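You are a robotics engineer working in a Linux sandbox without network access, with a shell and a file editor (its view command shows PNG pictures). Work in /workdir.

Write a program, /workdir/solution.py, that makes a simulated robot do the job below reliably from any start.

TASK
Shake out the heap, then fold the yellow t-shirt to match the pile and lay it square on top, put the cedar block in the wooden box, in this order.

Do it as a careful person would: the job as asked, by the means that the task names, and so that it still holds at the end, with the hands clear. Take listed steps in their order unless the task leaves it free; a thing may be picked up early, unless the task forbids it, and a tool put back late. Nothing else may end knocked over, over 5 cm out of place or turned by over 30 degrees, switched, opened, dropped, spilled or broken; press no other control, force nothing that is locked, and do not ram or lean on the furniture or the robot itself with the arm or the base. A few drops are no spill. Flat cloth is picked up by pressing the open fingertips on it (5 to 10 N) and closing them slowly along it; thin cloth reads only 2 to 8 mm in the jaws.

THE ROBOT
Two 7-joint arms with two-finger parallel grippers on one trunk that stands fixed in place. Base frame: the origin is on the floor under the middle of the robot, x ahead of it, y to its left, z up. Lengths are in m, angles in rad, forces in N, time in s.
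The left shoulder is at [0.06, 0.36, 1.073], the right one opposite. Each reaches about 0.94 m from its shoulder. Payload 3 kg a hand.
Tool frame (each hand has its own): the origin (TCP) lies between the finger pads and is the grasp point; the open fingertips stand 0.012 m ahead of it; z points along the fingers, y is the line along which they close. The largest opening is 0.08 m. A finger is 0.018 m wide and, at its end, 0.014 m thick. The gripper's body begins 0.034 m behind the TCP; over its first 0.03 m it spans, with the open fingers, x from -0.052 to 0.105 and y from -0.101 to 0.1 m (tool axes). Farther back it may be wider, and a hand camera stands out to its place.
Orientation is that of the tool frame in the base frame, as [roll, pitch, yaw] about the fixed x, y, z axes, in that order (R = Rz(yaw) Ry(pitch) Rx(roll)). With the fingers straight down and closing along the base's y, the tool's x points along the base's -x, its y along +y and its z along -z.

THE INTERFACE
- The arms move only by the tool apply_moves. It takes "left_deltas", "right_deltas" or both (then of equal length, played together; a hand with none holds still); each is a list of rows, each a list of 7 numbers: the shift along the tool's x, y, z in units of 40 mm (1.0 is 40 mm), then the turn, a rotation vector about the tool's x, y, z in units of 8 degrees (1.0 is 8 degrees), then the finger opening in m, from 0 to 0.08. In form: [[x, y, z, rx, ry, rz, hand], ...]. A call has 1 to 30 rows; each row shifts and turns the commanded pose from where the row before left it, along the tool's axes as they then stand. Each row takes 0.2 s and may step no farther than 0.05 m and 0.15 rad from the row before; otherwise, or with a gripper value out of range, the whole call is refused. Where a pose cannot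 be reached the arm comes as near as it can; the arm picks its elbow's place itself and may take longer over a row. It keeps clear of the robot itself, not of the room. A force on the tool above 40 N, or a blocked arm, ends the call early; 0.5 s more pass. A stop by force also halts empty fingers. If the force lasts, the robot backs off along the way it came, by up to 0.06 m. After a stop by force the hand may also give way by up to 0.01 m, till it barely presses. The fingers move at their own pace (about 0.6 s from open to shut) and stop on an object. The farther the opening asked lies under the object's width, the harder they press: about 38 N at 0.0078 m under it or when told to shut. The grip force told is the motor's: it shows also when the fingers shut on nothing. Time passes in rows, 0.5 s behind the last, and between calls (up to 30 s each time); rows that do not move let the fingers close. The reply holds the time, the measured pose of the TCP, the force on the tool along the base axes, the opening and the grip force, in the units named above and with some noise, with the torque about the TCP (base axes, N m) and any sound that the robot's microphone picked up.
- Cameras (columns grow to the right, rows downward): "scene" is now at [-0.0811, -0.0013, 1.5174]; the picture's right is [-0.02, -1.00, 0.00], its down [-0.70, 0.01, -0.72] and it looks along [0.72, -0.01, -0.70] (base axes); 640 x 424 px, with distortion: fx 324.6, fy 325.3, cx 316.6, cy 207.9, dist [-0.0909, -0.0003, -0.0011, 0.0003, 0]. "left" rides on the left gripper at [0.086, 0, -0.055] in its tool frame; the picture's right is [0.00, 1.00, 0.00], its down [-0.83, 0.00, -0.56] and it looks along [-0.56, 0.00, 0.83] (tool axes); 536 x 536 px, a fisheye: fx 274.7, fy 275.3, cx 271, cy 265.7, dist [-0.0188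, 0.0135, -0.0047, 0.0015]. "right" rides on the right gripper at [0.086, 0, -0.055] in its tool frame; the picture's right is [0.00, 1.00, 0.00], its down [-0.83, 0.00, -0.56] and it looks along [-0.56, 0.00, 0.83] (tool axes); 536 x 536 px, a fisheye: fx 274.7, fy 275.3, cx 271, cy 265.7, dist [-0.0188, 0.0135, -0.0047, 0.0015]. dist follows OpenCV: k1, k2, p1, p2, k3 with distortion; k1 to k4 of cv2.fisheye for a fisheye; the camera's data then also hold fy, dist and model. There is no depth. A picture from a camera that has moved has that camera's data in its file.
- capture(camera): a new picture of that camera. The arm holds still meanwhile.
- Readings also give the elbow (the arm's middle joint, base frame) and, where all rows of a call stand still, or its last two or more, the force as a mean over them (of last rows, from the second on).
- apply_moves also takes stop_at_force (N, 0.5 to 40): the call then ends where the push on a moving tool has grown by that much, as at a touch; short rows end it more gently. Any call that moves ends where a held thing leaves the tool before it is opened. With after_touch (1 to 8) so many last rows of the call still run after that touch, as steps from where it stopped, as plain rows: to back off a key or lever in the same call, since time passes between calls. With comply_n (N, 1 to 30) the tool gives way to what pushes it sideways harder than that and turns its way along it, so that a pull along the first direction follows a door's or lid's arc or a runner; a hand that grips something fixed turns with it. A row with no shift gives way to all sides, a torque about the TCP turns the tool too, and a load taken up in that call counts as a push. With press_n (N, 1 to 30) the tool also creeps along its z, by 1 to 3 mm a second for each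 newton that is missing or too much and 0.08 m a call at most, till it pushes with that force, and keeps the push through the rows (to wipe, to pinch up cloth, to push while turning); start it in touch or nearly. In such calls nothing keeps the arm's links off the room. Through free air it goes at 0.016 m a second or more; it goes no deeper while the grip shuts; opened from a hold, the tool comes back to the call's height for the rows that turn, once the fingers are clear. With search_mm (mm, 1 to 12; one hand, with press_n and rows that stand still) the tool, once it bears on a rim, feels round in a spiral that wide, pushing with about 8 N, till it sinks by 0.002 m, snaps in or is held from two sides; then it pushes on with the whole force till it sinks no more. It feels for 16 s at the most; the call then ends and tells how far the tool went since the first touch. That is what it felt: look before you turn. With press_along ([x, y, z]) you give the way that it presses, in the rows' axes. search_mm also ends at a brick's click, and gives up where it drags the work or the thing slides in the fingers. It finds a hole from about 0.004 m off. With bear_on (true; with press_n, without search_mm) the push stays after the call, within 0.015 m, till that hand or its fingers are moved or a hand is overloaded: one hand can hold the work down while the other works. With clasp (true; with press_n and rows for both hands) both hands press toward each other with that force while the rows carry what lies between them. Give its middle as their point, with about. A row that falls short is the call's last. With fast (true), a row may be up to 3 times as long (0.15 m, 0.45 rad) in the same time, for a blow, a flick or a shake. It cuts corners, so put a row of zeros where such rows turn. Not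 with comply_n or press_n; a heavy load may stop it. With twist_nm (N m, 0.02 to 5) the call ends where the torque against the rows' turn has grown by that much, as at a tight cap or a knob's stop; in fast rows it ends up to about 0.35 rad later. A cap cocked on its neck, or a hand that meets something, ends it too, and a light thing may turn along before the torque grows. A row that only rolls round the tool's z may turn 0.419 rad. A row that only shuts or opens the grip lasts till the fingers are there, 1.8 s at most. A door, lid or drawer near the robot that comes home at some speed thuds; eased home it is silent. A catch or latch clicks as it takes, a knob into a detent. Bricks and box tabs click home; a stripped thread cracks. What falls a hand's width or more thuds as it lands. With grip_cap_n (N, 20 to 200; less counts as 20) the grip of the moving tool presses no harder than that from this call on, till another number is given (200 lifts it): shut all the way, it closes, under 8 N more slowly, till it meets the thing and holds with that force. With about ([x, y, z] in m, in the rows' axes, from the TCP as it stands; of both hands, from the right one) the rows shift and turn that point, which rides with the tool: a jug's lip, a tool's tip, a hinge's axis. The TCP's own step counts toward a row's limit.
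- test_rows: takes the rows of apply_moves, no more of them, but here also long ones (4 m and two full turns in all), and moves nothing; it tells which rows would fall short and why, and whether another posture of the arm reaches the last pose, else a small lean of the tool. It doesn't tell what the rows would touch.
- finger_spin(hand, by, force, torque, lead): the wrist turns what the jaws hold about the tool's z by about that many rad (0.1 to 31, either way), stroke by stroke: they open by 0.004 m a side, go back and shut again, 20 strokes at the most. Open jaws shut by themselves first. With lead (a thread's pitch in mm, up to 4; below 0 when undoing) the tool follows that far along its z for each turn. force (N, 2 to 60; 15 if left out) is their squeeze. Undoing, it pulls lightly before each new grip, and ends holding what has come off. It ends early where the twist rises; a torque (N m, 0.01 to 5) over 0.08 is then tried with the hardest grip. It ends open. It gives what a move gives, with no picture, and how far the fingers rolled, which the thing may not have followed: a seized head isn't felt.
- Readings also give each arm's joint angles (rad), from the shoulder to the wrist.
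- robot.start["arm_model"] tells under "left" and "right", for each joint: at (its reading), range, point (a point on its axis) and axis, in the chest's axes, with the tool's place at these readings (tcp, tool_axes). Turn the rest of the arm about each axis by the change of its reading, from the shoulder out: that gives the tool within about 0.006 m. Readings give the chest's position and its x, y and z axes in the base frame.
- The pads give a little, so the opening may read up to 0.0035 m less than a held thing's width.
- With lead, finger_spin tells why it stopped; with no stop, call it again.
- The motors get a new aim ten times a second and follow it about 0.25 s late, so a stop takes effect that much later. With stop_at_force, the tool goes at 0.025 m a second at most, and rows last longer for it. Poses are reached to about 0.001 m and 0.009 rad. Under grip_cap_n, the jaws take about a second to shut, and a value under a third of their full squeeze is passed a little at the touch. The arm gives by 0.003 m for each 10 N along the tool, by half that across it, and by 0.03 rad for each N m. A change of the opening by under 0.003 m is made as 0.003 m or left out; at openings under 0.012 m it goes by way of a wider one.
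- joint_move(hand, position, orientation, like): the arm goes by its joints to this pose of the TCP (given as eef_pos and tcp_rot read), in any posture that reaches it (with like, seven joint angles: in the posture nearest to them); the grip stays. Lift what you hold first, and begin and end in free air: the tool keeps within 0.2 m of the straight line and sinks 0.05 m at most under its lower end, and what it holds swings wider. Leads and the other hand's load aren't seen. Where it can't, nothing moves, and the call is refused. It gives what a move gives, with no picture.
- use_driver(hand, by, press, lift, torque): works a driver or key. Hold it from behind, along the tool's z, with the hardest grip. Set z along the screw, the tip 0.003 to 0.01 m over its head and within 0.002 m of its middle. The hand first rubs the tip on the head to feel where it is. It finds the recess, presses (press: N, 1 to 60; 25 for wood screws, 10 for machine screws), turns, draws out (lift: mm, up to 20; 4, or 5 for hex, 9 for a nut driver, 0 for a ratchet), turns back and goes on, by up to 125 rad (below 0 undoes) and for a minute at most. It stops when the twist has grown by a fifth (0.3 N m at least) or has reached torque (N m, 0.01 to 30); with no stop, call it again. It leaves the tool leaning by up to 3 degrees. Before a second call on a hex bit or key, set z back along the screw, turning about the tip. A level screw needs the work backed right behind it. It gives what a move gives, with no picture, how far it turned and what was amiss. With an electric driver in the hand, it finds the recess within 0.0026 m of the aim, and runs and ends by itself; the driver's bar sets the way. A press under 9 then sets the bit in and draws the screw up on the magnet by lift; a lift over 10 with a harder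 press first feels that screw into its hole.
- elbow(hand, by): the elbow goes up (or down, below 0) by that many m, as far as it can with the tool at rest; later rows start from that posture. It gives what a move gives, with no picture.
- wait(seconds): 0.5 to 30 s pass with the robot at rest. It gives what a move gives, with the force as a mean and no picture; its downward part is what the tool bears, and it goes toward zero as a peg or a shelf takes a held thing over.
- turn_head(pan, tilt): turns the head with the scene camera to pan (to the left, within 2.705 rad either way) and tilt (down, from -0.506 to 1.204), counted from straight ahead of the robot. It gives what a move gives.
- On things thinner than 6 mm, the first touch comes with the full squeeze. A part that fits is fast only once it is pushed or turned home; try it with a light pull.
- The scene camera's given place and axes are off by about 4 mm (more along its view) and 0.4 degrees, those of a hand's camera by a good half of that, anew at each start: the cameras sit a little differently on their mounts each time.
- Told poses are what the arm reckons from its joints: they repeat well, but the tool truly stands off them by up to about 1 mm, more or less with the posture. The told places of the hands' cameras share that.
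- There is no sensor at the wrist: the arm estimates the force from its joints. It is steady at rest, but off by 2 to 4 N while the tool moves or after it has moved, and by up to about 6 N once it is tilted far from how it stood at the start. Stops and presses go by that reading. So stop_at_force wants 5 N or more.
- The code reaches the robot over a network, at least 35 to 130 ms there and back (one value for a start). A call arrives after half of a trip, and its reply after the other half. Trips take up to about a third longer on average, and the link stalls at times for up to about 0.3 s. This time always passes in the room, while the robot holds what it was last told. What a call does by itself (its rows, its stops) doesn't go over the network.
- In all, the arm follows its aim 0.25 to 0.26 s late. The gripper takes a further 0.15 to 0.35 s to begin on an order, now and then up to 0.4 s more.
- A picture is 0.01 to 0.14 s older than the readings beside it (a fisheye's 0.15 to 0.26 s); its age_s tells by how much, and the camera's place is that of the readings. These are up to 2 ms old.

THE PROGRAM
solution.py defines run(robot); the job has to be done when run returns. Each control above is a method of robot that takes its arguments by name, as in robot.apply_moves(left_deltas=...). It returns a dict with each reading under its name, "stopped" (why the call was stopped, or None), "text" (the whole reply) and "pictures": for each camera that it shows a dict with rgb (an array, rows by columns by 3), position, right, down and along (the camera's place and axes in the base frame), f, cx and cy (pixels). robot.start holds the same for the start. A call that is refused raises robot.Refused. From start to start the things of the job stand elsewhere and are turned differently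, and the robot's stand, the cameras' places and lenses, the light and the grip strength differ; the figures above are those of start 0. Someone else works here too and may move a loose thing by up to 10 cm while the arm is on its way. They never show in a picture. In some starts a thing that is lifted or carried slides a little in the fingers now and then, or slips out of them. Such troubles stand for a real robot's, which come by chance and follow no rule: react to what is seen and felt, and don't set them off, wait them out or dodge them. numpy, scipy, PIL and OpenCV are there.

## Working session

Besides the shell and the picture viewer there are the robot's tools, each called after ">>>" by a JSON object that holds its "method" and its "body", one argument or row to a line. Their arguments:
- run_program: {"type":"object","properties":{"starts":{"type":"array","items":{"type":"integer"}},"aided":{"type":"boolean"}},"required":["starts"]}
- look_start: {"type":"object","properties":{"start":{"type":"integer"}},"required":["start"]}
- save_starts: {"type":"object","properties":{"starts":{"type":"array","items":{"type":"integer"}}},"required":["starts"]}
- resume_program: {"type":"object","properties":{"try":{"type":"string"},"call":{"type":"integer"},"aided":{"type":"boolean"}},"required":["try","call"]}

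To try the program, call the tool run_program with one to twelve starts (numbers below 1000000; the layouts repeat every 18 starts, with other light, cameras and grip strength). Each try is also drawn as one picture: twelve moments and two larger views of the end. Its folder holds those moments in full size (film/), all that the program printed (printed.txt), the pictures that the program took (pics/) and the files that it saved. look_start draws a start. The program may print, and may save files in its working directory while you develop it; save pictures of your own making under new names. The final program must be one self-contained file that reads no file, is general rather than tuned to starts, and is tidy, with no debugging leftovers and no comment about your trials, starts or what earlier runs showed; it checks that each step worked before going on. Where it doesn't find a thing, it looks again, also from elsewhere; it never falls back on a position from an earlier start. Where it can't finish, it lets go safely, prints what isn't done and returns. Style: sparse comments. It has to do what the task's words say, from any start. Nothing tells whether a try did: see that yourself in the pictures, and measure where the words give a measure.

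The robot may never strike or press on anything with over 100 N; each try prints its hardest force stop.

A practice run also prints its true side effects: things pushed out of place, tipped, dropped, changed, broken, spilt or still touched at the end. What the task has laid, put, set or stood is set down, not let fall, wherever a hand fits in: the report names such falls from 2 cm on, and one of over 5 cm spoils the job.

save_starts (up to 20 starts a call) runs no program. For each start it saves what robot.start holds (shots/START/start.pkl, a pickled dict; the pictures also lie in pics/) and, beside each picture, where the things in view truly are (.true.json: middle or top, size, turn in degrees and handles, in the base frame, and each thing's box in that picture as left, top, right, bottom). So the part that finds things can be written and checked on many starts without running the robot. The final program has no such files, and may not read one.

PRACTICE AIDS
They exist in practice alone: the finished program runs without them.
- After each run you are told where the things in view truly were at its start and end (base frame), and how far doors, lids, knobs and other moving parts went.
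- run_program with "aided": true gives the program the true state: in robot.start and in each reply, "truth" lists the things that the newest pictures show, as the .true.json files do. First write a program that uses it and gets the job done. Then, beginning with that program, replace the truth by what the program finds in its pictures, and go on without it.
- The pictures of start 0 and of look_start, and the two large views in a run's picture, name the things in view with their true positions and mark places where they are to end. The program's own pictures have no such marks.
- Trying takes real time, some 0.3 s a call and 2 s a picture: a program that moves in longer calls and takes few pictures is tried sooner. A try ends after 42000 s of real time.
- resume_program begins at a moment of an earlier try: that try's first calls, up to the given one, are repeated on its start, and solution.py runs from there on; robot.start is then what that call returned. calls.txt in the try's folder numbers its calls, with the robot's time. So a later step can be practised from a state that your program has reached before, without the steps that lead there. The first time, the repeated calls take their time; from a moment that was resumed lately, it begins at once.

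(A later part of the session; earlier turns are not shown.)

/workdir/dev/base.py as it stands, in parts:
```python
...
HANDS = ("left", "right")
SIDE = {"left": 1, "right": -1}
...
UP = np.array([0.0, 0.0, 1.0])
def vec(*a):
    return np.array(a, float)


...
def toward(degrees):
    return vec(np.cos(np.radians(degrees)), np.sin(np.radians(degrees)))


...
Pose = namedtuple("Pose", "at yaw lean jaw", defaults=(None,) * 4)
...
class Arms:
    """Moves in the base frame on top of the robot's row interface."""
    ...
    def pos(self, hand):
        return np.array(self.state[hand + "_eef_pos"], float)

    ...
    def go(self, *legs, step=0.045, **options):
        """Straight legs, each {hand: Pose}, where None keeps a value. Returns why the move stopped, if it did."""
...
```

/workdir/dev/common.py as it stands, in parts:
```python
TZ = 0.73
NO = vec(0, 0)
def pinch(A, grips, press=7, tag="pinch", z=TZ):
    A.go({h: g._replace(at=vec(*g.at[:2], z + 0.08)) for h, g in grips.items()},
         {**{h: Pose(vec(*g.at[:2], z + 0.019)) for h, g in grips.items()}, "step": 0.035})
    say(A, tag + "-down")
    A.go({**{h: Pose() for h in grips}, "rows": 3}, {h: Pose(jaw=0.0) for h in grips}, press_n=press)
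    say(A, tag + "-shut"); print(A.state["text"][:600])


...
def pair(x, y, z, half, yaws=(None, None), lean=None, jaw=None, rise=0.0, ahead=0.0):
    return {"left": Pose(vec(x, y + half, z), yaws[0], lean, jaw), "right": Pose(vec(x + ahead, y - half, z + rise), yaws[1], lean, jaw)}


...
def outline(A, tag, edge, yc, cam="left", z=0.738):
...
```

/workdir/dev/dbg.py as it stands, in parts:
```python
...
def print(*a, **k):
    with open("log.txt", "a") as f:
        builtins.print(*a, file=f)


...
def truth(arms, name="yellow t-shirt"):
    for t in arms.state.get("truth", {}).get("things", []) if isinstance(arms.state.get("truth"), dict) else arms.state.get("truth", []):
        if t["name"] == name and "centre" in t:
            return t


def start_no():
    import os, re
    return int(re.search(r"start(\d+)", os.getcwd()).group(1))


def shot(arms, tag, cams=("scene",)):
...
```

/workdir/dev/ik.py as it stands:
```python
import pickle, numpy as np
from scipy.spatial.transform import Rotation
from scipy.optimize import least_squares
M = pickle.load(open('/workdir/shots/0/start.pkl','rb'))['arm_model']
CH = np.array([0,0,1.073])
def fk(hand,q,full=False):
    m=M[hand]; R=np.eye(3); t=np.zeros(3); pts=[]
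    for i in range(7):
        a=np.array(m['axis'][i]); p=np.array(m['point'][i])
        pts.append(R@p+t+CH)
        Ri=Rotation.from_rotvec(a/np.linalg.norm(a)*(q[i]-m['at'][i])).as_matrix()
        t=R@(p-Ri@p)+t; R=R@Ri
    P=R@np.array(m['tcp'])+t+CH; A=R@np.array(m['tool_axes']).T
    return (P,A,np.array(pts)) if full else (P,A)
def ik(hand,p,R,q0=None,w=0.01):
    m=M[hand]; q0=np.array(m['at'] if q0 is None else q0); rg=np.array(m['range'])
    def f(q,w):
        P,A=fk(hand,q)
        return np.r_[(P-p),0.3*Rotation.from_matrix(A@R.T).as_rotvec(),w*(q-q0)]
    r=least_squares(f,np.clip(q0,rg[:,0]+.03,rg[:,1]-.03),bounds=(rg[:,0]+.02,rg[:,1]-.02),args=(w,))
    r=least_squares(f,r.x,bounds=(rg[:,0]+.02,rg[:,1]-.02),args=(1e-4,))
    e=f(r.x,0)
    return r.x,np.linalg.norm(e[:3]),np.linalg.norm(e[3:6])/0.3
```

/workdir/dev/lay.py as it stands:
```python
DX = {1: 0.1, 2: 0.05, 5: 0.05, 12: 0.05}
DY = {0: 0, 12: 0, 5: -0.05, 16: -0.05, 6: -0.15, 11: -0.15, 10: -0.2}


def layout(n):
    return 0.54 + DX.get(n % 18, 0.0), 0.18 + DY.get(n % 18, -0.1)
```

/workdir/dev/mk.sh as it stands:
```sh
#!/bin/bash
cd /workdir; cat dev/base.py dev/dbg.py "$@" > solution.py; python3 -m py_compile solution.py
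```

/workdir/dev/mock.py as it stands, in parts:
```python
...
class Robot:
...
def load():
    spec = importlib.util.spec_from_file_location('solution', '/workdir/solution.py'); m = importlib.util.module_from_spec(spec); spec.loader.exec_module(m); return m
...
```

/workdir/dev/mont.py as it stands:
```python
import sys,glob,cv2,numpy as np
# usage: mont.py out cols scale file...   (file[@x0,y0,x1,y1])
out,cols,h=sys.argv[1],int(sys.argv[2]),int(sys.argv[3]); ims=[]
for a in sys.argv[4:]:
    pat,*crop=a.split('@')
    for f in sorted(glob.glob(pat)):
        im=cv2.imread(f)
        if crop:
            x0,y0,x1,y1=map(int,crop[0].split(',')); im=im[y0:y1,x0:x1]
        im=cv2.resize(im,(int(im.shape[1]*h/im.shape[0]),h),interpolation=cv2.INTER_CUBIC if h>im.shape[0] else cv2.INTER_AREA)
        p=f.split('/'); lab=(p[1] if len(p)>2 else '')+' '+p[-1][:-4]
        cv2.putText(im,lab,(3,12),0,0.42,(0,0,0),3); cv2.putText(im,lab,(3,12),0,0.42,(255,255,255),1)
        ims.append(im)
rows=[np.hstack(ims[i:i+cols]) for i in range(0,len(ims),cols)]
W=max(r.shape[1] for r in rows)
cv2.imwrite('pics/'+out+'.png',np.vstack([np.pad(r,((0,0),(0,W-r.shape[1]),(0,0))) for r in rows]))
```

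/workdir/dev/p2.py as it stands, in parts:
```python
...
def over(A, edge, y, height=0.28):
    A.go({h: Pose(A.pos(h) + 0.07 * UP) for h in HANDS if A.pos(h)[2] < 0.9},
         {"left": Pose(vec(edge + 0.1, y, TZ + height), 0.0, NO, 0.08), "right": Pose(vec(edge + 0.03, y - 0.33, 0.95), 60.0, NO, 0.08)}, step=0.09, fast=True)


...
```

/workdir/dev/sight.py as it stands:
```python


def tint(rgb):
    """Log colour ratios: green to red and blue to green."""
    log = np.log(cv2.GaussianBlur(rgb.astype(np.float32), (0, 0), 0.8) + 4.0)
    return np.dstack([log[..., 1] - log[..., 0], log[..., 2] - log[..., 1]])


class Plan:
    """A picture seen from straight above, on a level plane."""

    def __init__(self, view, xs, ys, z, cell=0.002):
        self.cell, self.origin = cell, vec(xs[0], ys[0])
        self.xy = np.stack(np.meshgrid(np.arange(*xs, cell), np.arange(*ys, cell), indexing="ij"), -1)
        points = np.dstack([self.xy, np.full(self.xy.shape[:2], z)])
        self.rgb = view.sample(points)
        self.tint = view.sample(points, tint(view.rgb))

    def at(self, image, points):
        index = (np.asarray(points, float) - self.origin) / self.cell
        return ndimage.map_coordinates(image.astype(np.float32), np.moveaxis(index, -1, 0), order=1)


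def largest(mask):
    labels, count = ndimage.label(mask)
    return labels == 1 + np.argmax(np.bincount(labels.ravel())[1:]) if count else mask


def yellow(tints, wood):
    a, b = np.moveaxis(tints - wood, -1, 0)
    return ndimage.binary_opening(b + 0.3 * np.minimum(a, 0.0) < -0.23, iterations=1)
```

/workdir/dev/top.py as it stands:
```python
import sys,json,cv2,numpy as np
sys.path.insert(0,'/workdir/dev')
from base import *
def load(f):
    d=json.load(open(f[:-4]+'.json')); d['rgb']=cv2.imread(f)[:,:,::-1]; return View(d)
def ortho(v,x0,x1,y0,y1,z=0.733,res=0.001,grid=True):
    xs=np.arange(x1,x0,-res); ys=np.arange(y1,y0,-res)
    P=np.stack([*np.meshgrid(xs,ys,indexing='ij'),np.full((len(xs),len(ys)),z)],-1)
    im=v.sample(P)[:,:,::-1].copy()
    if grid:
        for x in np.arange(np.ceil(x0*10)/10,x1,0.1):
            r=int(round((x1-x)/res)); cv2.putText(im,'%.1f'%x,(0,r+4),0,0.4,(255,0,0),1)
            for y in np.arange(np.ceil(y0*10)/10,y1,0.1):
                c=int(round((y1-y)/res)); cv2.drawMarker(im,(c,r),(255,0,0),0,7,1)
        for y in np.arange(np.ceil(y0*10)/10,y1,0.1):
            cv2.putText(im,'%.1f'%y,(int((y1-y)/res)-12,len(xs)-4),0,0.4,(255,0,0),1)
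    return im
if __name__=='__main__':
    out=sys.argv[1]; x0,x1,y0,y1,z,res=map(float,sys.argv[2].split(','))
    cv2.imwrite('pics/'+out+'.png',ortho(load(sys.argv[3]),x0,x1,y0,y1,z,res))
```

View /workdir/pics/m.png

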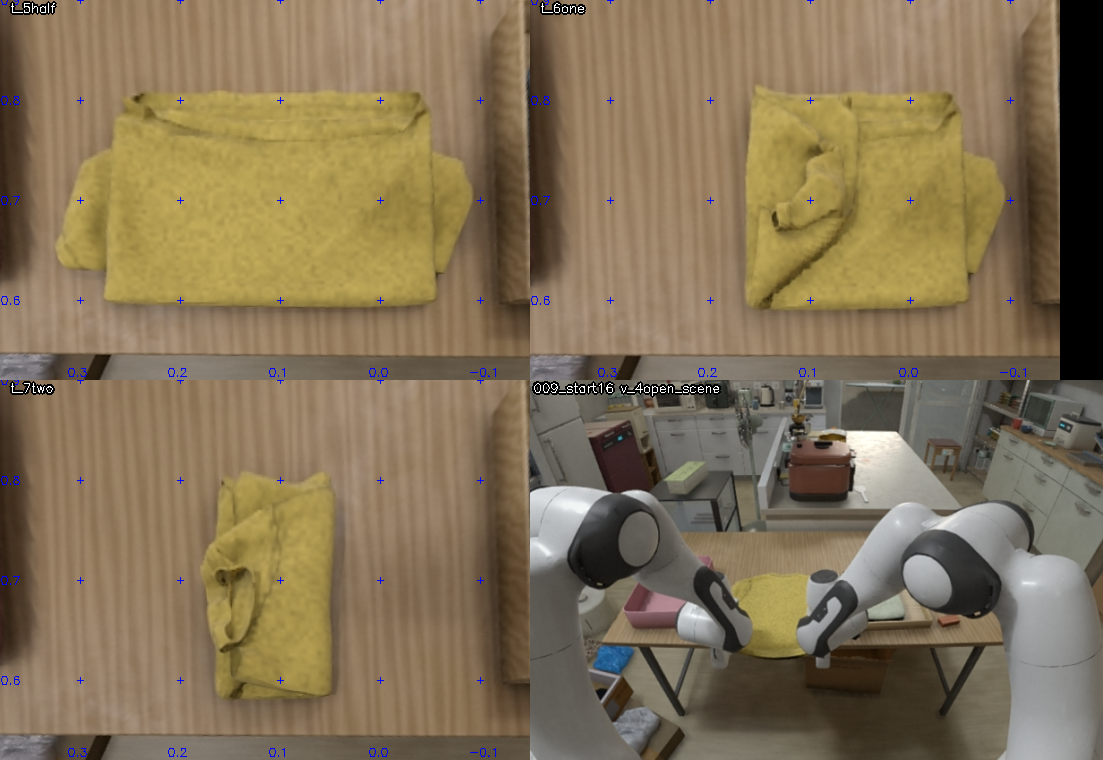

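```bash
cd /workdir; cat > /tmp/piles.py <<'E'
import json,glob,numpy as np
for n in range(18):
    T={}
    for f in glob.glob(f'shots/{n}/pics/*.true.json'):
        for t in json.load(open(f))['things']:
            if 'centre' in t: T[t['name']]=t
    g,b,k,y,p=[T.get(x) for x in('folded green t-shirt','wooden box','cedar block','yellow t-shirt','pink basket')]
    print(n,'pile',g['centre'][:2],g['yaw'],'box',b['centre'][:2],b['yaw'],'blk',k['centre'][:2],k['yaw'],'heap',y['centre'][:2],'basket',p and (p['centre'][:2],p['size'],p['yaw']))
E
python3 /tmp/piles.py; cat dev/mock2.py | head -120
```

```text
0 pile [0.716, -0.181] -92.0 box [0.72, -0.215] -94.0 blk [0.63, -0.443] -76.0 heap [0.699, 0.277] basket ([0.763, 0.581], [0.31, 0.25, 0.085], 14.0)
1 pile [0.818, -0.277] -89.0 box [0.825, -0.31] -90.0 blk [0.712, -0.528] -97.0 heap [0.799, 0.177] basket None
2 pile [0.768, -0.277] -89.0 box [0.775, -0.31] -90.0 blk [0.67, -0.542] -70.0 heap [0.731, 0.183] basket None
3 pile [0.709, -0.274] -82.0 box [0.719, -0.307] -84.0 blk [0.59, -0.517] -92.0 heap [0.699, 0.177] basket None
4 pile [0.723, -0.276] -92.0 box [0.728, -0.31] -93.0 blk [0.608, -0.529] -85.0 heap [0.681, 0.183] basket None
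5 pile [0.768, -0.225] -89.0 box [0.775, -0.259] -90.0 blk [0.676, -0.468] -72.0 heap [0.731, 0.233] basket None
import sys; sys.path.insert(0,'/workdir/dev')
from mock import *
S=load(); n=int(sys.argv[1]); d=f'/tmp/mock/000_start{n}'; os.makedirs(d,exist_ok=True); os.chdir(d); open('log.txt','w').close()
e,yc=S.layout(n)
r=Robot(n,lambda r:[dict(name='yellow t-shirt',centre=[0,0,0])])
A=S.Arms(r); A.go(S.pair(e-0.08,yc-0.03,1.2,0.141,(-90.,90.),S.NO,0.0)); r.start={**r.start,**A.state,'pictures':r.start['pictures']}
def fake(A,tag,*a,**k):
    w=0.19 if tag!='7two' else 0.09
    return np.stack(np.meshgrid(np.arange(e+.045,e+.26,.002),np.arange(yc-.02-w,yc-.02+w,.002)),-1).reshape(-1,2)
S.outline=fake; r.t=0; S.run(r); print(r.t,r.n)Traceback (most recent call last):
  File "/tmp/piles.py", line 8, in <module>
    print(n,'pile',g['centre'][:2],g['yaw'],'box',b['centre'][:2],b['yaw'],'blk',k['centre'][:2],k['yaw'],'heap',y['centre'][:2],'basket',p and (p['centre'][:2],p['size'],p['yaw']))
                                                  ~^^^^^^^^^^
TypeError: 'NoneType' object is not subscriptable
```

```bash
cd /workdir; sed -i "s/k\['centre'\]\[:2\],k\['yaw'\]/k and (k['centre'][:2],k['yaw'])/; s/y\['centre'\]\[:2\]/y and y['centre'][:2]/; s/g\['centre'\]\[:2\],g\['yaw'\]/g and (g['centre'][:2],g['yaw'])/; s/b\['centre'\]\[:2\],b\['yaw'\]/b and (b['centre'][:2],b['yaw'])/" /tmp/piles.py; python3 /tmp/piles.py; cat dev/mock.py
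```

```text
0 pile ([0.716, -0.181], -92.0) box ([0.72, -0.215], -94.0) blk ([0.63, -0.443], -76.0) heap [0.699, 0.277] basket ([0.763, 0.581], [0.31, 0.25, 0.085], 14.0)
1 pile ([0.818, -0.277], -89.0) box ([0.825, -0.31], -90.0) blk ([0.712, -0.528], -97.0) heap [0.799, 0.177] basket None
2 pile ([0.768, -0.277], -89.0) box ([0.775, -0.31], -90.0) blk ([0.67, -0.542], -70.0) heap [0.731, 0.183] basket None
3 pile ([0.709, -0.274], -82.0) box ([0.719, -0.307], -84.0) blk ([0.59, -0.517], -92.0) heap [0.699, 0.177] basket None
4 pile ([0.723, -0.276], -92.0) box ([0.728, -0.31], -93.0) blk ([0.608, -0.529], -85.0) heap [0.681, 0.183] basket None
5 pile ([0.768, -0.225], -89.0) box ([0.775, -0.259], -90.0) blk ([0.676, -0.468], -72.0) heap [0.731, 0.233] basket None
6 pile ([0.704, -0.328], -92.0) box None blk ([0.611, -0.578], -91.0) heap [0.681, 0.133] basket None
7 pile ([0.732, -0.273], -84.0) box ([0.741, -0.306], -85.0) blk ([0.623, -0.519], -79.0) heap [0.681, 0.183] basket ([0.728, 0.477], [0.31, 0.25, 0.085], 7.0)
8 pile ([0.713, -0.276], -86.0) box ([0.722, -0.309], -87.0) blk ([0.596, -0.544], -96.0) heap [0.699, 0.177] basket ([0.761, 0.472], [0.31, 0.25, 0.085], 13.0)
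9 pile ([0.763, -0.278], -91.0) box ([0.768, -0.312], -92.0) blk ([0.591, -0.546], -73.0) heap [0.699, 0.177] basket ([0.754, 0.484], [0.31, 0.25, 0.085], -9.0)
10 pile ([0.795, -0.375], -96.0) box ([0.798, -0.409], -97.0) blk ([0.591, -0.577], -109.0) heap [0.699, 0.077] basket None
11 pile ([0.721, -0.329], -88.0) box ([0.728, -0.362], -89.0) blk ([0.599, -0.555], -88.0) heap [0.681, 0.133] basket None
12 pile ([0.774, -0.172], -87.0) box ([0.782, -0.205], -88.0) blk ([0.637, -0.421], -99.0) heap [0.749, 0.277] basket None
13 pile ([0.737, -0.275], -85.0) box ([0.746, -0.308], -86.0) blk ([0.626, -0.543], -63.0) heap [0.699, 0.177] basket ([0.733, 0.466], [0.31, 0.25, 0.085], 3.0)
14 pile ([0.746, -0.276], -91.0) box ([0.752, -0.31], -92.0) blk ([0.609, -0.546], -78.0) heap [0.681, 0.183] basket ([0.757, 0.468], [0.31, 0.25, 0.085], -2.0)
15 pile ([0.725, -0.279], -89.0) box ([0.732, -0.312], -90.0) blk ([0.589, -0.534], -104.0) heap [0.699, 0.177] basket None
16 pile ([0.732, -0.227], -86.0) box ([0.74, -0.26], -88.0) blk ([0.629, -0.475], -77.0) heap [0.699, 0.227] basket None
17 pile ([0.701, -0.276], -85.0) box ([0.71, -0.308], -86.0) blk ([0.626, -0.54], -64.0) heap [0.681, 0.183] basket None
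"""Kinematic stand-in: checks rows, reach and joint limits. usage: mock.py start..."""
import sys, os, pickle, json, numpy as np, importlib.util, builtins
sys.path.insert(0, '/workdir/dev')
from scipy.spatial.transform import Rotation as Rot
from ik import ik, fk, M
H = ("left", "right")
def seg(p, q, r, s):
    t = np.linspace(0, 1, 8)[:, None]
    return np.linalg.norm((p + (q - p) * t)[:, None] - (r + (s - r) * t)[None], axis=2).min()
class Robot:
    class Refused(Exception): pass
    def __init__(s, n, script):
        s.start = pickle.load(open(f'/workdir/shots/{n%18}/start.pkl', 'rb'))
        s.things = json.load(open(f'/workdir/shots/{n%18}/pics/000_scene.true.json'))['things']
        s.start['truth'] = s.things
        s.p = {h: np.array(s.start[h + '_eef_pos']) for h in H}
        s.R = {h: Rot.from_euler('xyz', s.start[h + '_tcp_rot']).as_matrix() for h in H}
        s.q = {h: np.array(M[h]['at']) for h in H}; s.w = {h: .08 for h in H}; s.t = 0; s.script = script; s.n = 0
    def reply(s):
        d = dict(time_s=s.t, stopped=None, text='', pictures={})
        for h in H:
            d.update({h + '_eef_pos': s.p[h].tolist(), h + '_tcp_rot': Rot.from_matrix(s.R[h]).as_euler('xyz').tolist(), h + '_gripper_width': max(s.w[h], .004), h + '_wrist_force': [0, 0, 0]})
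        return d
    def apply_moves(s, left_deltas=None, right_deltas=None, fast=False, **o):
        rows = {h: r for h, r in zip(H, (left_deltas, right_deltas)) if r}
        n = len(next(iter(rows.values()))); assert 1 <= n <= 30; s.n += 1
        k = 3 if fast else 1; worst = {}; near = 9
        for i in range(n):
            for h, r in rows.items():
                r = np.array(r[i]); assert np.linalg.norm(r[:3]) * .04 <= .05 * k and np.radians(np.linalg.norm(r[3:6]) * 8) <= .15 * k and 0 <= r[6] <= .08
                s.p[h] = s.p[h] + s.R[h] @ r[:3] * .04; s.R[h] = s.R[h] @ Rot.from_rotvec(np.radians(r[3:6] * 8)).as_matrix(); s.w[h] = r[6]
                if i % 3 == 2 or i == n - 1:
                    s.q[h], e, a = ik(h, s.p[h], s.R[h], s.q[h])
                    if e > .002 or a > .02: worst[h] = (round(e, 3), round(a, 2), s.p[h].round(3), s.q[h].round(2))
            if i % 3 == 2 or i == n - 1:
                c = {}
                for h in H:
                    P, A, pts = fk(h, s.q[h], True); b = P - .075 * A[:, 2]
                    c[h] = [(pts[3], pts[5], .06), (pts[5], P - .23 * A[:, 2], .055), (P - .23 * A[:, 2], b, .045), (b - .075 * A[:, 1], b + .075 * A[:, 1], .035), (b, b + .085 * A[:, 0], .025)]
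                near = min(near, min(seg(a[0], a[1], b[0], b[1]) - a[2] - b[2] for a in c['left'] for b in c['right']))
        s.t += .2 * n + .5
        if worst or near < .03: builtins.print('  call', s.n, 'line', [f.lineno for f in __import__('traceback').extract_stack()[-5:-3]], worst, 'gap %.3f' % near)
        return s.reply()
    def capture(s, camera):
        return dict(pictures={camera: s.start['pictures'][camera]}, truth=s.script(s), stopped=None, time_s=s.t)
    def wait(s, seconds): s.t += seconds; return s.reply()
    def turn_head(s, pan, tilt): return s.reply()
def load():
    spec = importlib.util.spec_from_file_location('solution', '/workdir/solution.py'); m = importlib.util.module_from_spec(spec); spec.loader.exec_module(m); return m
if __name__ == '__main__':
    S = load()
    for n in map(int, sys.argv[1:]):
        d = f'/tmp/mock/000_start{n}'; os.makedirs(d, exist_ok=True); os.chdir(d); open('log.txt', 'w').close()
        e, yc = S.layout(n); flips = []
        def script(r):
            import traceback
            tag = [f for f in __import__('inspect').stack() if f.function == 'shot'][0].frame.f_locals['tag']
            z = .732
            if tag.startswith('1hang'):
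                P = max(r.p.values(), key=lambda p: p[2]); oc = [P + [.04, .02, -.45], P + [0, 0, -.3], P, P + [0, -.05, -.44]]; neck = P
            elif tag == '3hhlaid': oc = [[e + .3, yc - .19, z]] * 4; neck = [e + .04, yc - .03, z]
            elif tag[0] == '3': oc = [[e + .04, yc - .158, z], [e + .04, yc + .158, z], [0, 0, 0], [0, 0, 0]]; neck = [0, 0, 0]
            else:
                oc = [[e + .01, yc + .2, z], [e + .325, yc + .2, z], [0, 0, 0], [0, 0, 0]]; neck = [e + .168, yc - .2, z]
                if tag == '6flipped' or S.ROUTES[n][0] in 'XY': oc[:2] = oc[1::-1]
            return [dict(name='yellow t-shirt', centre=[0, 0, 0], own_corners=np.array(oc).tolist(), neck=list(neck))]
        r = Robot(n, script); print('start', n, S.ROUTES[n]); S.run(r); print(' time', round(r.t), 'calls', r.n)
```

```bash
cd /workdir; cat > dev/p3.py <<'E'


def release(A, hands=HANDS, jaw=0.03):
    A.go({**{h: Pose(jaw=jaw) for h in hands}, "rows": 3})


def over(A, edge, y, height=0.28):
    A.go({h: Pose(A.pos(h) + 0.07 * UP) for h in HANDS if A.pos(h)[2] < 0.9},
         {"left": Pose(vec(edge + 0.1, y, TZ + height), 0.0, NO, 0.08), "right": Pose(vec(edge + 0.03, y - 0.33, 0.95), 45.0, NO, 0.08)}, step=0.09, fast=True)


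def flaps(A, pts, y0):
    x = np.percentile(pts[:, 0], 1) + 0.10
    band = pts[abs(pts[:, 0] - x) < 0.015]
    u = {h: np.max(SIDE[h] * (band[:, 1] - y0)) - 0.012 for h in HANDS}
    pinch(A, {h: Pose(vec(x, y0 + SIDE[h] * u[h]), 90.0, NO if h == "left" else 12 * toward(-90), 0.03) for h in HANDS})
    for h in HANDS:
        s, end = SIDE[h], 0.21 - u[h]
        legs = [(u[h] - 0.015, 0.04), (0.14, 0.066), (0.10, 0.074), (0.06, 0.066), (end, 0.036)]
        A.go(*[{h: Pose(vec(x, y0 + s * a, TZ + z), lean=NO)} for a, z in legs], step=0.035)
        release(A, [h], 0.02)
        if h == "left":
            A.go({h: Pose(A.pos(h) + 0.06 * UP)}, {h: Pose(vec(x - 0.05, y0 + 0.22, 1.0), 30.0)}, step=0.09, fast=True)


def run(robot):
    A = Arms(robot)
    edge, yc = layout(start_no())
    pile = dict(centre=[0.732, -0.227, 0.766], yaw=-86.0)
    y0 = 0.112
    pts = outline(A, "5half", edge, yc)
    flaps(A, pts, y0)
    over(A, edge, y0)
    pts = outline(A, "7two", edge, yc)
    shot(A, "7two")
    x0 = np.percentile(pts[:, 0], 1)
    y = np.mean(np.percentile(pts[pts[:, 0] < x0 + 0.06][:, 1], [2, 98]))
    A.go({"left": Pose(vec(0.62, 0.42, 0.95), -90.0, 60 * toward(-90)), "right": Pose(vec(edge + 0.03, y - 0.1, 0.9), -68.0)}, step=0.09, fast=True)
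    pinch(A, {"right": Pose(vec(x0 + 0.012, y), -78.0, vec(8, 0), 0.05)}, z=TZ + 0.004)
    P = A.pos("right")
    A.go({"right": Pose(P + vec(0.015, 0, 0.05))}, {"right": Pose(P + vec(0.07, 0, 0.14), lean=NO)}, {"right": Pose(P + vec(0.17, 0, 0.22))})
    shot(A, "8lift", ("scene", "left"))
    c, way = np.array(pile["centre"]), vec(*toward(pile["yaw"] + 90), 0)
    top = vec(c[0], c[1], 0.777)
    A.go({"right": Pose(P + vec(0.17, -0.05, 0.30), -40.0)},
         {"right": Pose(top + 0.115 * way + 0.26 * UP, -78.0 + 180 + pile["yaw"] + 90, NO), "left": Pose(vec(0.70, 0.15, 0.98))})
    shot(A, "9over", ("scene", "left"))
    A.go({"right": Pose(top + 0.11 * way + 0.215 * UP)}, {"right": Pose(top + 0.01 * way + 0.135 * UP, lean=10 * way[:2])}, step=0.03)
    shot(A, "9mid", ("left",))
    A.go({"right": Pose(top - 0.09 * way + 0.028 * UP, lean=35 * way[:2])}, step=0.03)
    shot(A, "9down", ("left",))
    release(A, ["right"])
    A.go({"right": Pose(A.pos("right") + vec(-0.04, 0, 0.04))}, {"right": Pose(top + vec(-0.04, 0, 0.25), 0.0, NO, 0.08), "left": Pose(vec(0.6, 0.3, 1.0))}, step=0.09, fast=True)
    shot(A, "9placed", ("right", "scene"))
    print(truth(A))
E
dev/mk.sh dev/lay.py dev/sight.py dev/common.py dev/p3.py
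cat > dev/mock3.py <<'E'
import sys; sys.path.insert(0,'/workdir/dev')
from mock import *
S=load(); n=int(sys.argv[1]); d=f'/tmp/mock/000_start{n}'; os.makedirs(d,exist_ok=True); os.chdir(d); open('log.txt','w').close()
e,yc=S.layout(n)
r=Robot(n,lambda r:[dict(name='yellow t-shirt',centre=[0,0,0])])
A=S.Arms(r); S.over(A,e,yc-.02); r.start={**r.start,**A.state,'pictures':r.start['pictures']}
def fake(A,tag,*a,**k):
    w=0.204 if tag!='7two' else 0.09
    return np.stack(np.meshgrid(np.arange(e+.054,e+.268,.002),np.arange(yc-.02-w,yc-.02+w,.002)),-1).reshape(-1,2)
S.outline=fake; r.t=0; S.run(r); print(r.t,r.n)
E
sed -i 's/A.go({h: Pose(A.pos(h) + 0.07 \* UP) for h in HANDS if A.pos(h)\[2\] < 0.9},/A.go({h: Pose(A.pos(h) + 0.07 * UP) for h in HANDS if A.pos(h)[2] < 0.9},/' dev/p3.py; python3 dev/mock3.py 16
```

```text
33.300000000000004 18
```

>>> {"method": "resume_program", "body": {
  "try": "009_start16",
  "call": 32,
  "aided": true
}}

```text
start 16: the program ran to its end; ended at 113 s after 28 calls; force stops 0; side effects: none; picture: runs/010_start16/film.png
truly, at the start (base frame, m): yellow t-shirt middle [0.699, 0.227, 0.762], its own corners (two of the hem, then the upper outer ends) [[0.695, 0.306, 0.731], [0.704, 0.234, 0.731], [0.601, 0.178, 0.731], [0.776, 0.282, 0.731]], the middle of its top edge [0.677, 0.143, 0.735], 20% lying open; cedar block middle [0.629, -0.475, 0.74], turned -77.0 degrees; wooden box top [0.74, -0.26, 0.735], turned -88.0 degrees; folded green t-shirt middle [0.732, -0.227, 0.766], turned -86.0 degrees; folded blue t-shirt middle [0.745, -0.233, 0.745], turned -89.0 degrees; wooden box middle [0.74, -0.26, 0.75], turned -88.0 degrees
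truly, at the end (base frame, m): yellow t-shirt middle [0.727, -0.225, 0.797], its own corners (two of the hem, then the upper outer ends) [[0.817, -0.21, 0.789], [0.794, -0.223, 0.778], [0.743, -0.25, 0.778], [0.688, -0.213, 0.789]], the middle of its top edge [0.834, -0.184, 0.801], 21% lying open; cedar block middle [0.629, -0.475, 0.74], turned -77.0 degrees; folded green t-shirt middle [0.732, -0.227, 0.766], turned -86.0 degrees; folded blue t-shirt middle [0.745, -0.233, 0.745], turned -89.0 degrees; wooden box middle [0.74, -0.26, 0.75], turned -88.0 degrees; pink basket middle [0.756, 0.515, 0.772], turned 3.0 degrees
```

```bash
cd /workdir; R=runs/010_start16; grep -v '^left_\|^right_\|^time_s' $R/log.txt | cut -c1-260; cat $R/calls.txt | tail -29 | tr '\n' ';'; python3 dev/top.py t_a 0.52,0.9,-0.08,0.3,0.74,0.001 $R/v_7two_left.png; python3 dev/top.py t_b 0.55,0.93,-0.44,-0.06,0.79,0.001 $R/v_9placed_right.png; python3 dev/mont.py m 3 400 pics/t_a.png $R/v_8lift_left.png $R/v_9over_left.png $R/v_9mid_left.png $R/v_9down_left.png pics/t_b.png
```

```text
  outline 5half x 0.592 0.808 y -0.092 0.32 area 0.0758
pinch-down real=444 t=64.7 l p=[0.697, 0.298, 0.75] w=0.0301 F=[0.4, -1.1, 0.2] r p=[0.697, -0.082, 0.751] w=0.0304 F=[-0.5, -0.3, -1.6] stop= None
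pinch-shut real=577 t=70.9 l p=[0.697, 0.298, 0.746] w=0.0038 F=[0.1, -0.1, 7.1] r p=[0.698, -0.083, 0.745] w=0.0042 F=[-0.3, 0.4, 6.1] stop= None
  outline 7two x 0.594 0.83 y 0.042 0.186 area 0.0309
  # 7two {'own_corners': [[0.784, 0.09, 0.738], [0.798, 0.126, 0.736], [0.7, 0.15, 0.752], [0.694, 0.106, 0.754]], 'neck': [0.794, 0.109, 0.732], 'lies_open': 0.21, 'top_z': 0.799}
pinch-down real=902 t=89.7 l p=[0.622, 0.418, 0.951] w=0.0800 F=[1.2, -1.8, -2.2] r p=[0.607, 0.117, 0.753] w=0.0499 F=[1.2, -1.5, 1.8] stop= None
pinch-shut real=1048 t=95.8 l p=[0.621, 0.418, 0.951] w=0.0800 F=[1.3, -1.8, -2.3] r p=[0.608, 0.118, 0.749] w=0.0070 F=[-1.3, 0.6, 7.1] stop= None
  # 8lift {'own_corners': [[0.795, 0.12, 0.776], [0.808, 0.134, 0.77], [0.817, 0.159, 0.854], [0.822, 0.109, 0.901]], 'neck': [0.784, 0.12, 0.759], 'lies_open': 0.08, 'top_z': 0.976}
  # 9over {'own_corners': [[0.848, -0.214, 0.84], [0.82, -0.217, 0.835], [0.817, -0.255, 0.892], [0.82, -0.208, 0.962]], 'neck': [0.856, -0.205, 0.823], 'lies_open': 0.08, 'top_z': 1.046}
  # 9mid {'own_corners': [[0.835, -0.215, 0.779], [0.809, -0.227, 0.778], [0.753, -0.251, 0.777], [0.736, -0.204, 0.826]], 'neck': [0.861, -0.197, 0.766], 'lies_open': 0.14, 'top_z': 0.923}
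  # 9down {'own_corners': [[0.816, -0.21, 0.79], [0.794, -0.223, 0.778], [0.743, -0.25, 0.778], [0.687, -0.213, 0.787]], 'neck': [0.833, -0.185, 0.802], 'lies_open': 0.2, 'top_z': 0.829}
  # 9placed {'own_corners': [[0.817, -0.21, 0.789], [0.794, -0.223, 0.778], [0.743, -0.25, 0.778], [0.688, -0.213, 0.789]], 'neck': [0.834, -0.184, 0.801], 'lies_open': 0.21, 'top_z': 0.825}
{'name': 'yellow t-shirt', 'centre': [0.727, -0.225, 0.797], 'corners': [[0.832, -0.167, 0.803], [0.624, -0.163, 0.802], [0.647, -0.293, 0.795], [0.842, -0.275, 0.784]], 'top_z': 0.825, 'own_corners': [[0.817, -0.21, 0.789], [0.794, -0.223, 0.778], [0.743, -0.
32 61.2 s capture;33 61.3 s capture;34 64.7 s apply_moves;35 70.9 s apply_moves;36 74.2 s apply_moves;37 75.4 s apply_moves;38 77.0 s apply_moves;39 80.3 s apply_moves;40 81.5 s apply_moves;41 84.0 s apply_moves;42 84.1 s capture;43 84.3 s capture;44 87.1 s apply_moves;45 89.7 s apply_moves;46 95.8 s apply_moves;47 99.2 s apply_moves;48 99.3 s capture;49 99.4 s capture;50 106.0 s apply_moves;51 106.2 s capture;52 106.3 s capture;53 108.3 s apply_moves;54 108.4 s capture;55 110.0 s apply_moves;56 110.0 s capture;57 111.2 s apply_moves;58 113.2 s apply_moves;59 113.3 s capture;60 113.4 s capture;
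```

View /workdir/pics/m.png

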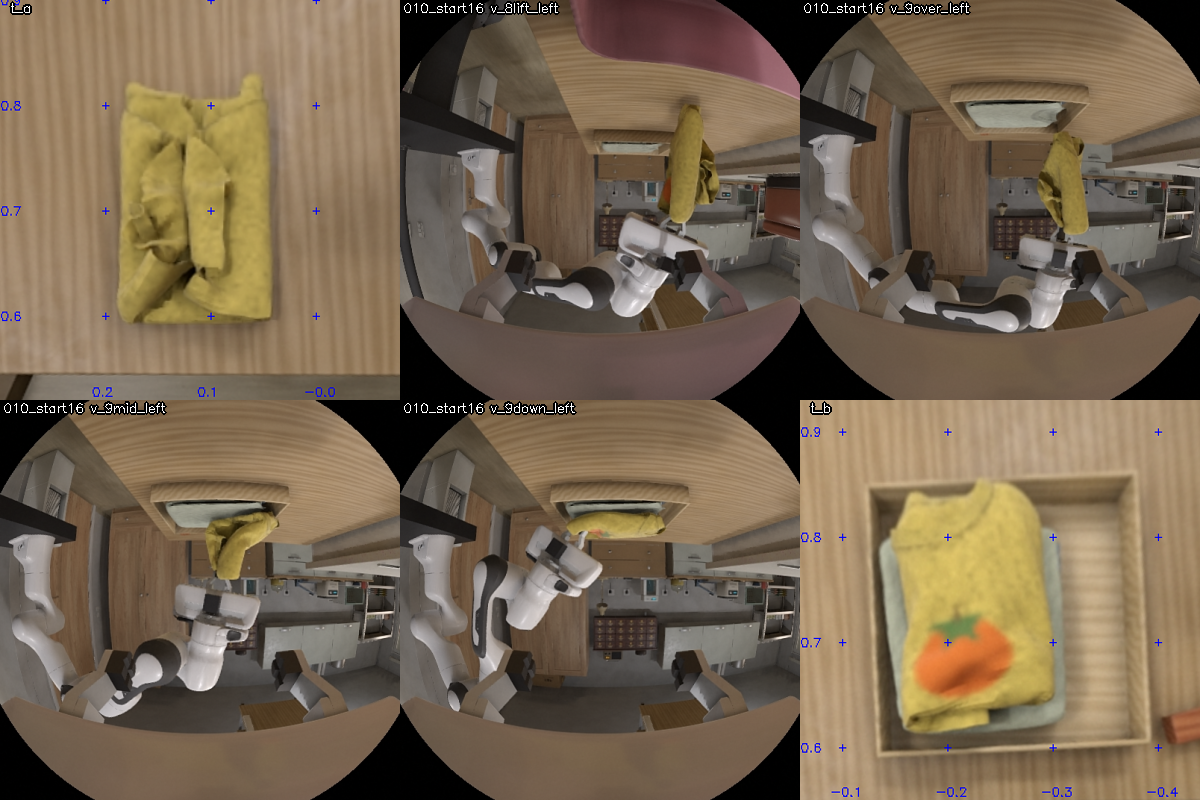

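```bash
cd /workdir
R=runs/010_start16; ls $R/film; python3 dev/mont.py m 2 520 $R/v_7two_left.png@130,100,410,380 $R/v_9placed_right.png@110,100,430,420 $R/v_9down_left.png@130,50,330,200 $R/v_7two_scene.png@220,180,340,300
```

```text
00_41s.png
01_47s.png
02_58s.png
03_65s.png
04_77s.png
05_84s.png
06_90s.png
07_96s.png
08_106s.png
09_106s.png
10_113s.png
11_113s.png
```

View /workdir/pics/m.png

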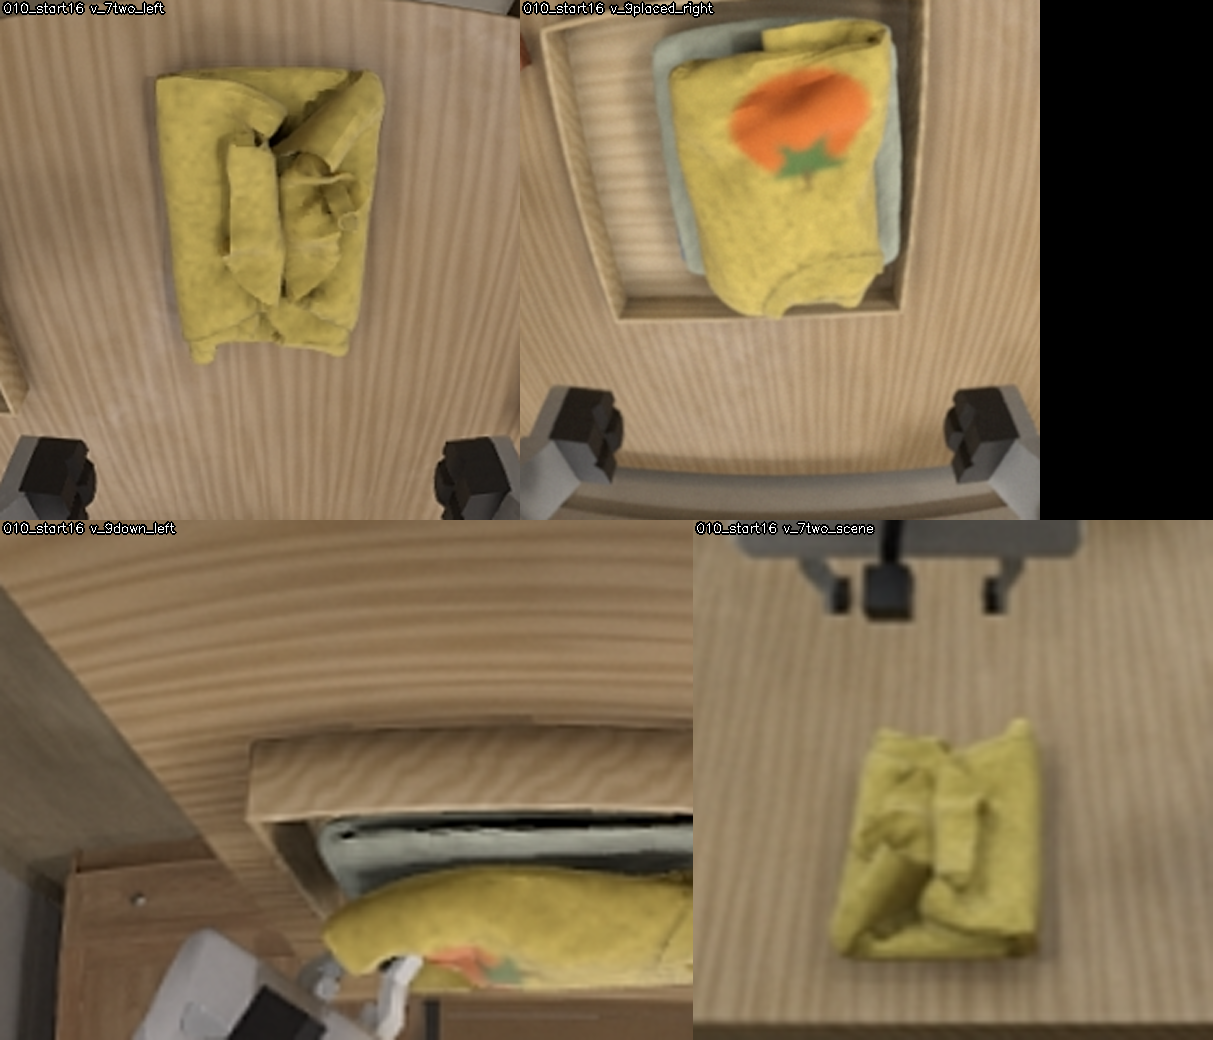

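View /workdir/runs/010_start16/film.png

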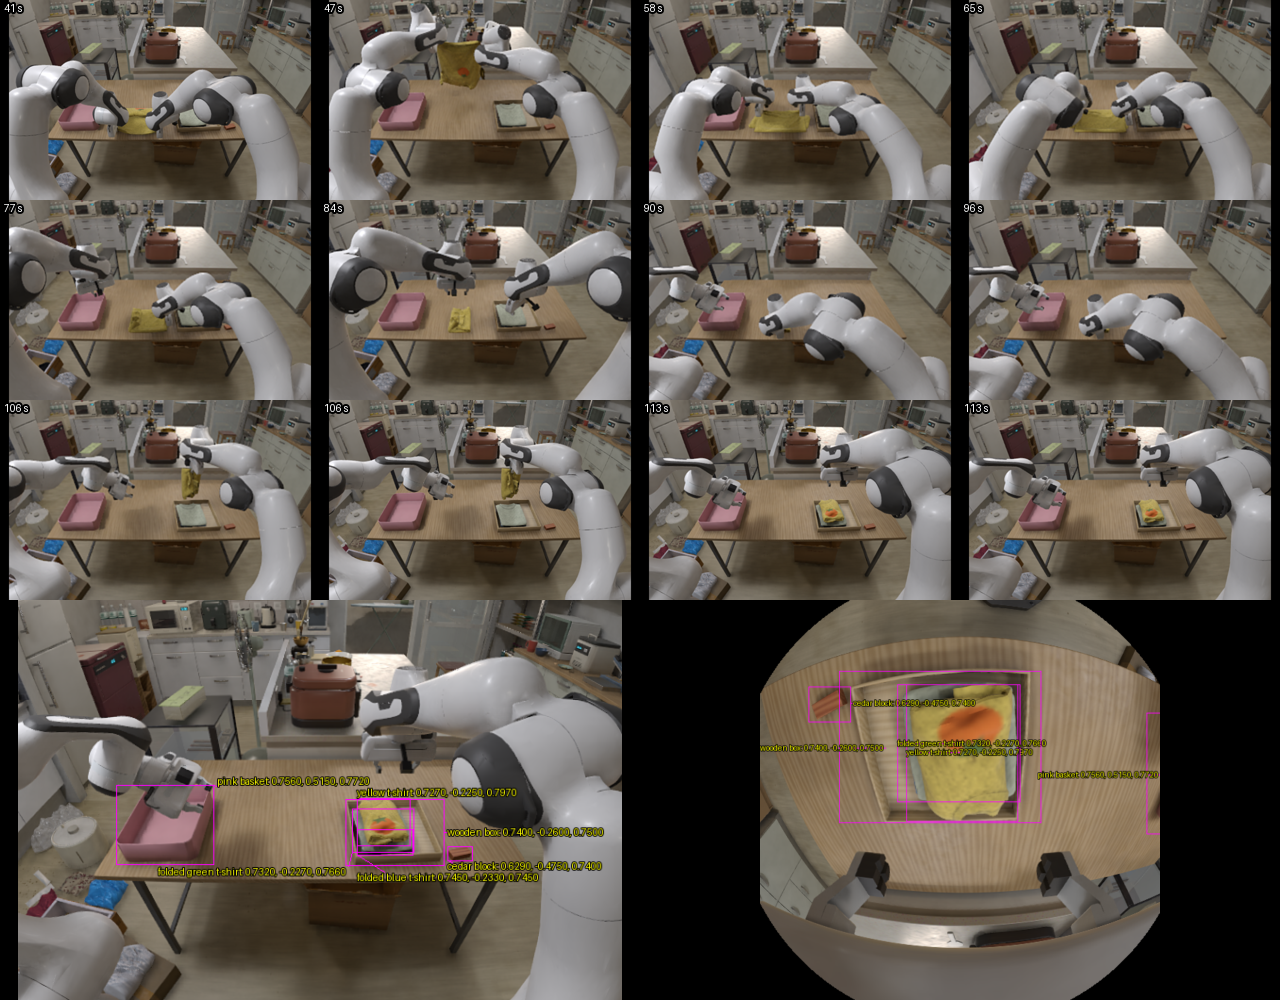

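```bash
cd /workdir; python3 - <<'E'
s=open('dev/p3.py').read()
s=s.replace('''        s, end = SIDE[h], 0.21 - u[h]
        legs = [(u[h] - 0.015, 0.04), (0.14, 0.066), (0.10, 0.074), (0.06, 0.066), (end, 0.036)]
        A.go(*[{h: Pose(vec(x, y0 + s * a, TZ + z), lean=NO)} for a, z in legs], step=0.035)
        release(A, [h], 0.02)
''','''        s, end = SIDE[h], 0.245 - u[h]
        tip = 0.0 if h == "left" else 45.0
        legs = [(u[h] - 0.01, 0.04, 0.2), (0.15, 0.068, 0.4), (0.115, 0.076, 0.6), (0.085, 0.066, 0.8), (end, 0.04, 1.0)]
        A.go(*[{h: Pose(vec(x, y0 + s * a, TZ + z), lean=vec(0, s * tip * k))} for a, z, k in legs], step=0.035)
        release(A, [h], 0.02)
        if tip:
            A.go({h: Pose(A.pos(h) + vec(0, -s * 0.03, 0.02))})
''')
s=s.replace('''    pts = outline(A, "5half", edge, yc)
''','''    half, y, x = np.linalg.norm(A.pos("left") - A.pos("right")) / 2, (A.pos("left") + A.pos("right"))[1] / 2, edge + 0.045
    A.go(pair(x - 0.145, y, TZ + 0.09, half), pair(x - 0.045, y, TZ + 0.165, half), pair(x + 0.025, y, TZ + 0.155, half), pair(x + 0.155, y, TZ + 0.028, half), step=0.04)
    release(A)
    over(A, edge, y0)
    pts = outline(A, "5half", edge, yc)
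''')
s=s.replace('''    A.go({"right": Pose(top + 0.11 * way + 0.215 * UP)}, {"right": Pose(top + 0.01 * way + 0.135 * UP, lean=10 * way[:2])}, step=0.03)''','''    A.go({"right": Pose(top + 0.10 * way + 0.228 * UP)}, {"right": Pose(top + 0.0 * way + 0.16 * UP, lean=15 * way[:2])}, step=0.03)''')
s=s.replace('''{"right": Pose(top - 0.09 * way + 0.028 * UP, lean=35 * way[:2])}''','''{"right": Pose(top - 0.07 * way + 0.085 * UP, lean=30 * way[:2])}, {"right": Pose(top - 0.10 * way + 0.03 * UP, lean=42 * way[:2])}''')
s=s.replace("vec(x0 + 0.012, y), -78.0, vec(8, 0), 0.05)","vec(x0 + 0.012, y), -86.0, vec(8, 0), 0.05)").replace("-78.0 + 180","-86.0 + 180")
open('dev/p3.py','w').write(s)
E
dev/mk.sh dev/lay.py dev/sight.py dev/common.py dev/p3.py; sed -i 's/A=S.Arms(r); S.over(A,e,yc-.02)/A=S.Arms(r); A.go(S.pair(e-0.14,yc-0.02,.765,0.141,(-90.,90.),S.NO,0.0))/' dev/mock3.py; python3 dev/mock3.py 16
```

```text
  call 20 line [10, 398] {'right': (np.float64(0.003), np.float64(0.02), array([ 0.632, -0.234,  0.807]), array([ 0.6 ,  0.67, -0.35,  2.37, -0.  , -0.56, -1.31]))} gap 0.360
  call 21 line [400, 345] {'right': (np.float64(0.003), np.float64(0.02), array([ 0.632, -0.234,  0.807]), array([ 0.6 ,  0.67, -0.35,  2.37, -0.  , -0.56, -1.31]))} gap 0.377
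39.7 22
```

>>> {"method": "resume_program", "body": {
  "try": "009_start16",
  "call": 27,
  "aided": true
}}

```text
start 16: the program ran to its end; ended at 113 s after 33 calls; force stops 0; side effects: none; picture: runs/011_start16/film.png
truly, at the start (base frame, m): yellow t-shirt middle [0.699, 0.227, 0.762], its own corners (two of the hem, then the upper outer ends) [[0.695, 0.306, 0.731], [0.704, 0.234, 0.731], [0.601, 0.178, 0.731], [0.776, 0.282, 0.731]], the middle of its top edge [0.677, 0.143, 0.735], 20% lying open; cedar block middle [0.629, -0.475, 0.74], turned -77.0 degrees; wooden box top [0.74, -0.26, 0.735], turned -88.0 degrees; folded green t-shirt middle [0.732, -0.227, 0.766], turned -86.0 degrees; folded blue t-shirt middle [0.745, -0.233, 0.745], turned -89.0 degrees; wooden box middle [0.74, -0.26, 0.75], turned -88.0 degrees
truly, at the end (base frame, m): yellow t-shirt middle [0.76, -0.232, 0.797], its own corners (two of the hem, then the upper outer ends) [[0.839, -0.197, 0.787], [0.819, -0.241, 0.787], [0.85, -0.322, 0.756], [0.851, -0.153, 0.748]], the middle of its top edge [0.797, -0.229, 0.778], 28% lying open; cedar block middle [0.629, -0.475, 0.74], turned -77.0 degrees; folded green t-shirt middle [0.732, -0.227, 0.766], turned -86.0 degrees; folded blue t-shirt middle [0.745, -0.233, 0.745], turned -89.0 degrees; wooden box middle [0.74, -0.26, 0.75], turned -88.0 degrees; pink basket middle [0.756, 0.515, 0.772], turned 3.0 degrees
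```

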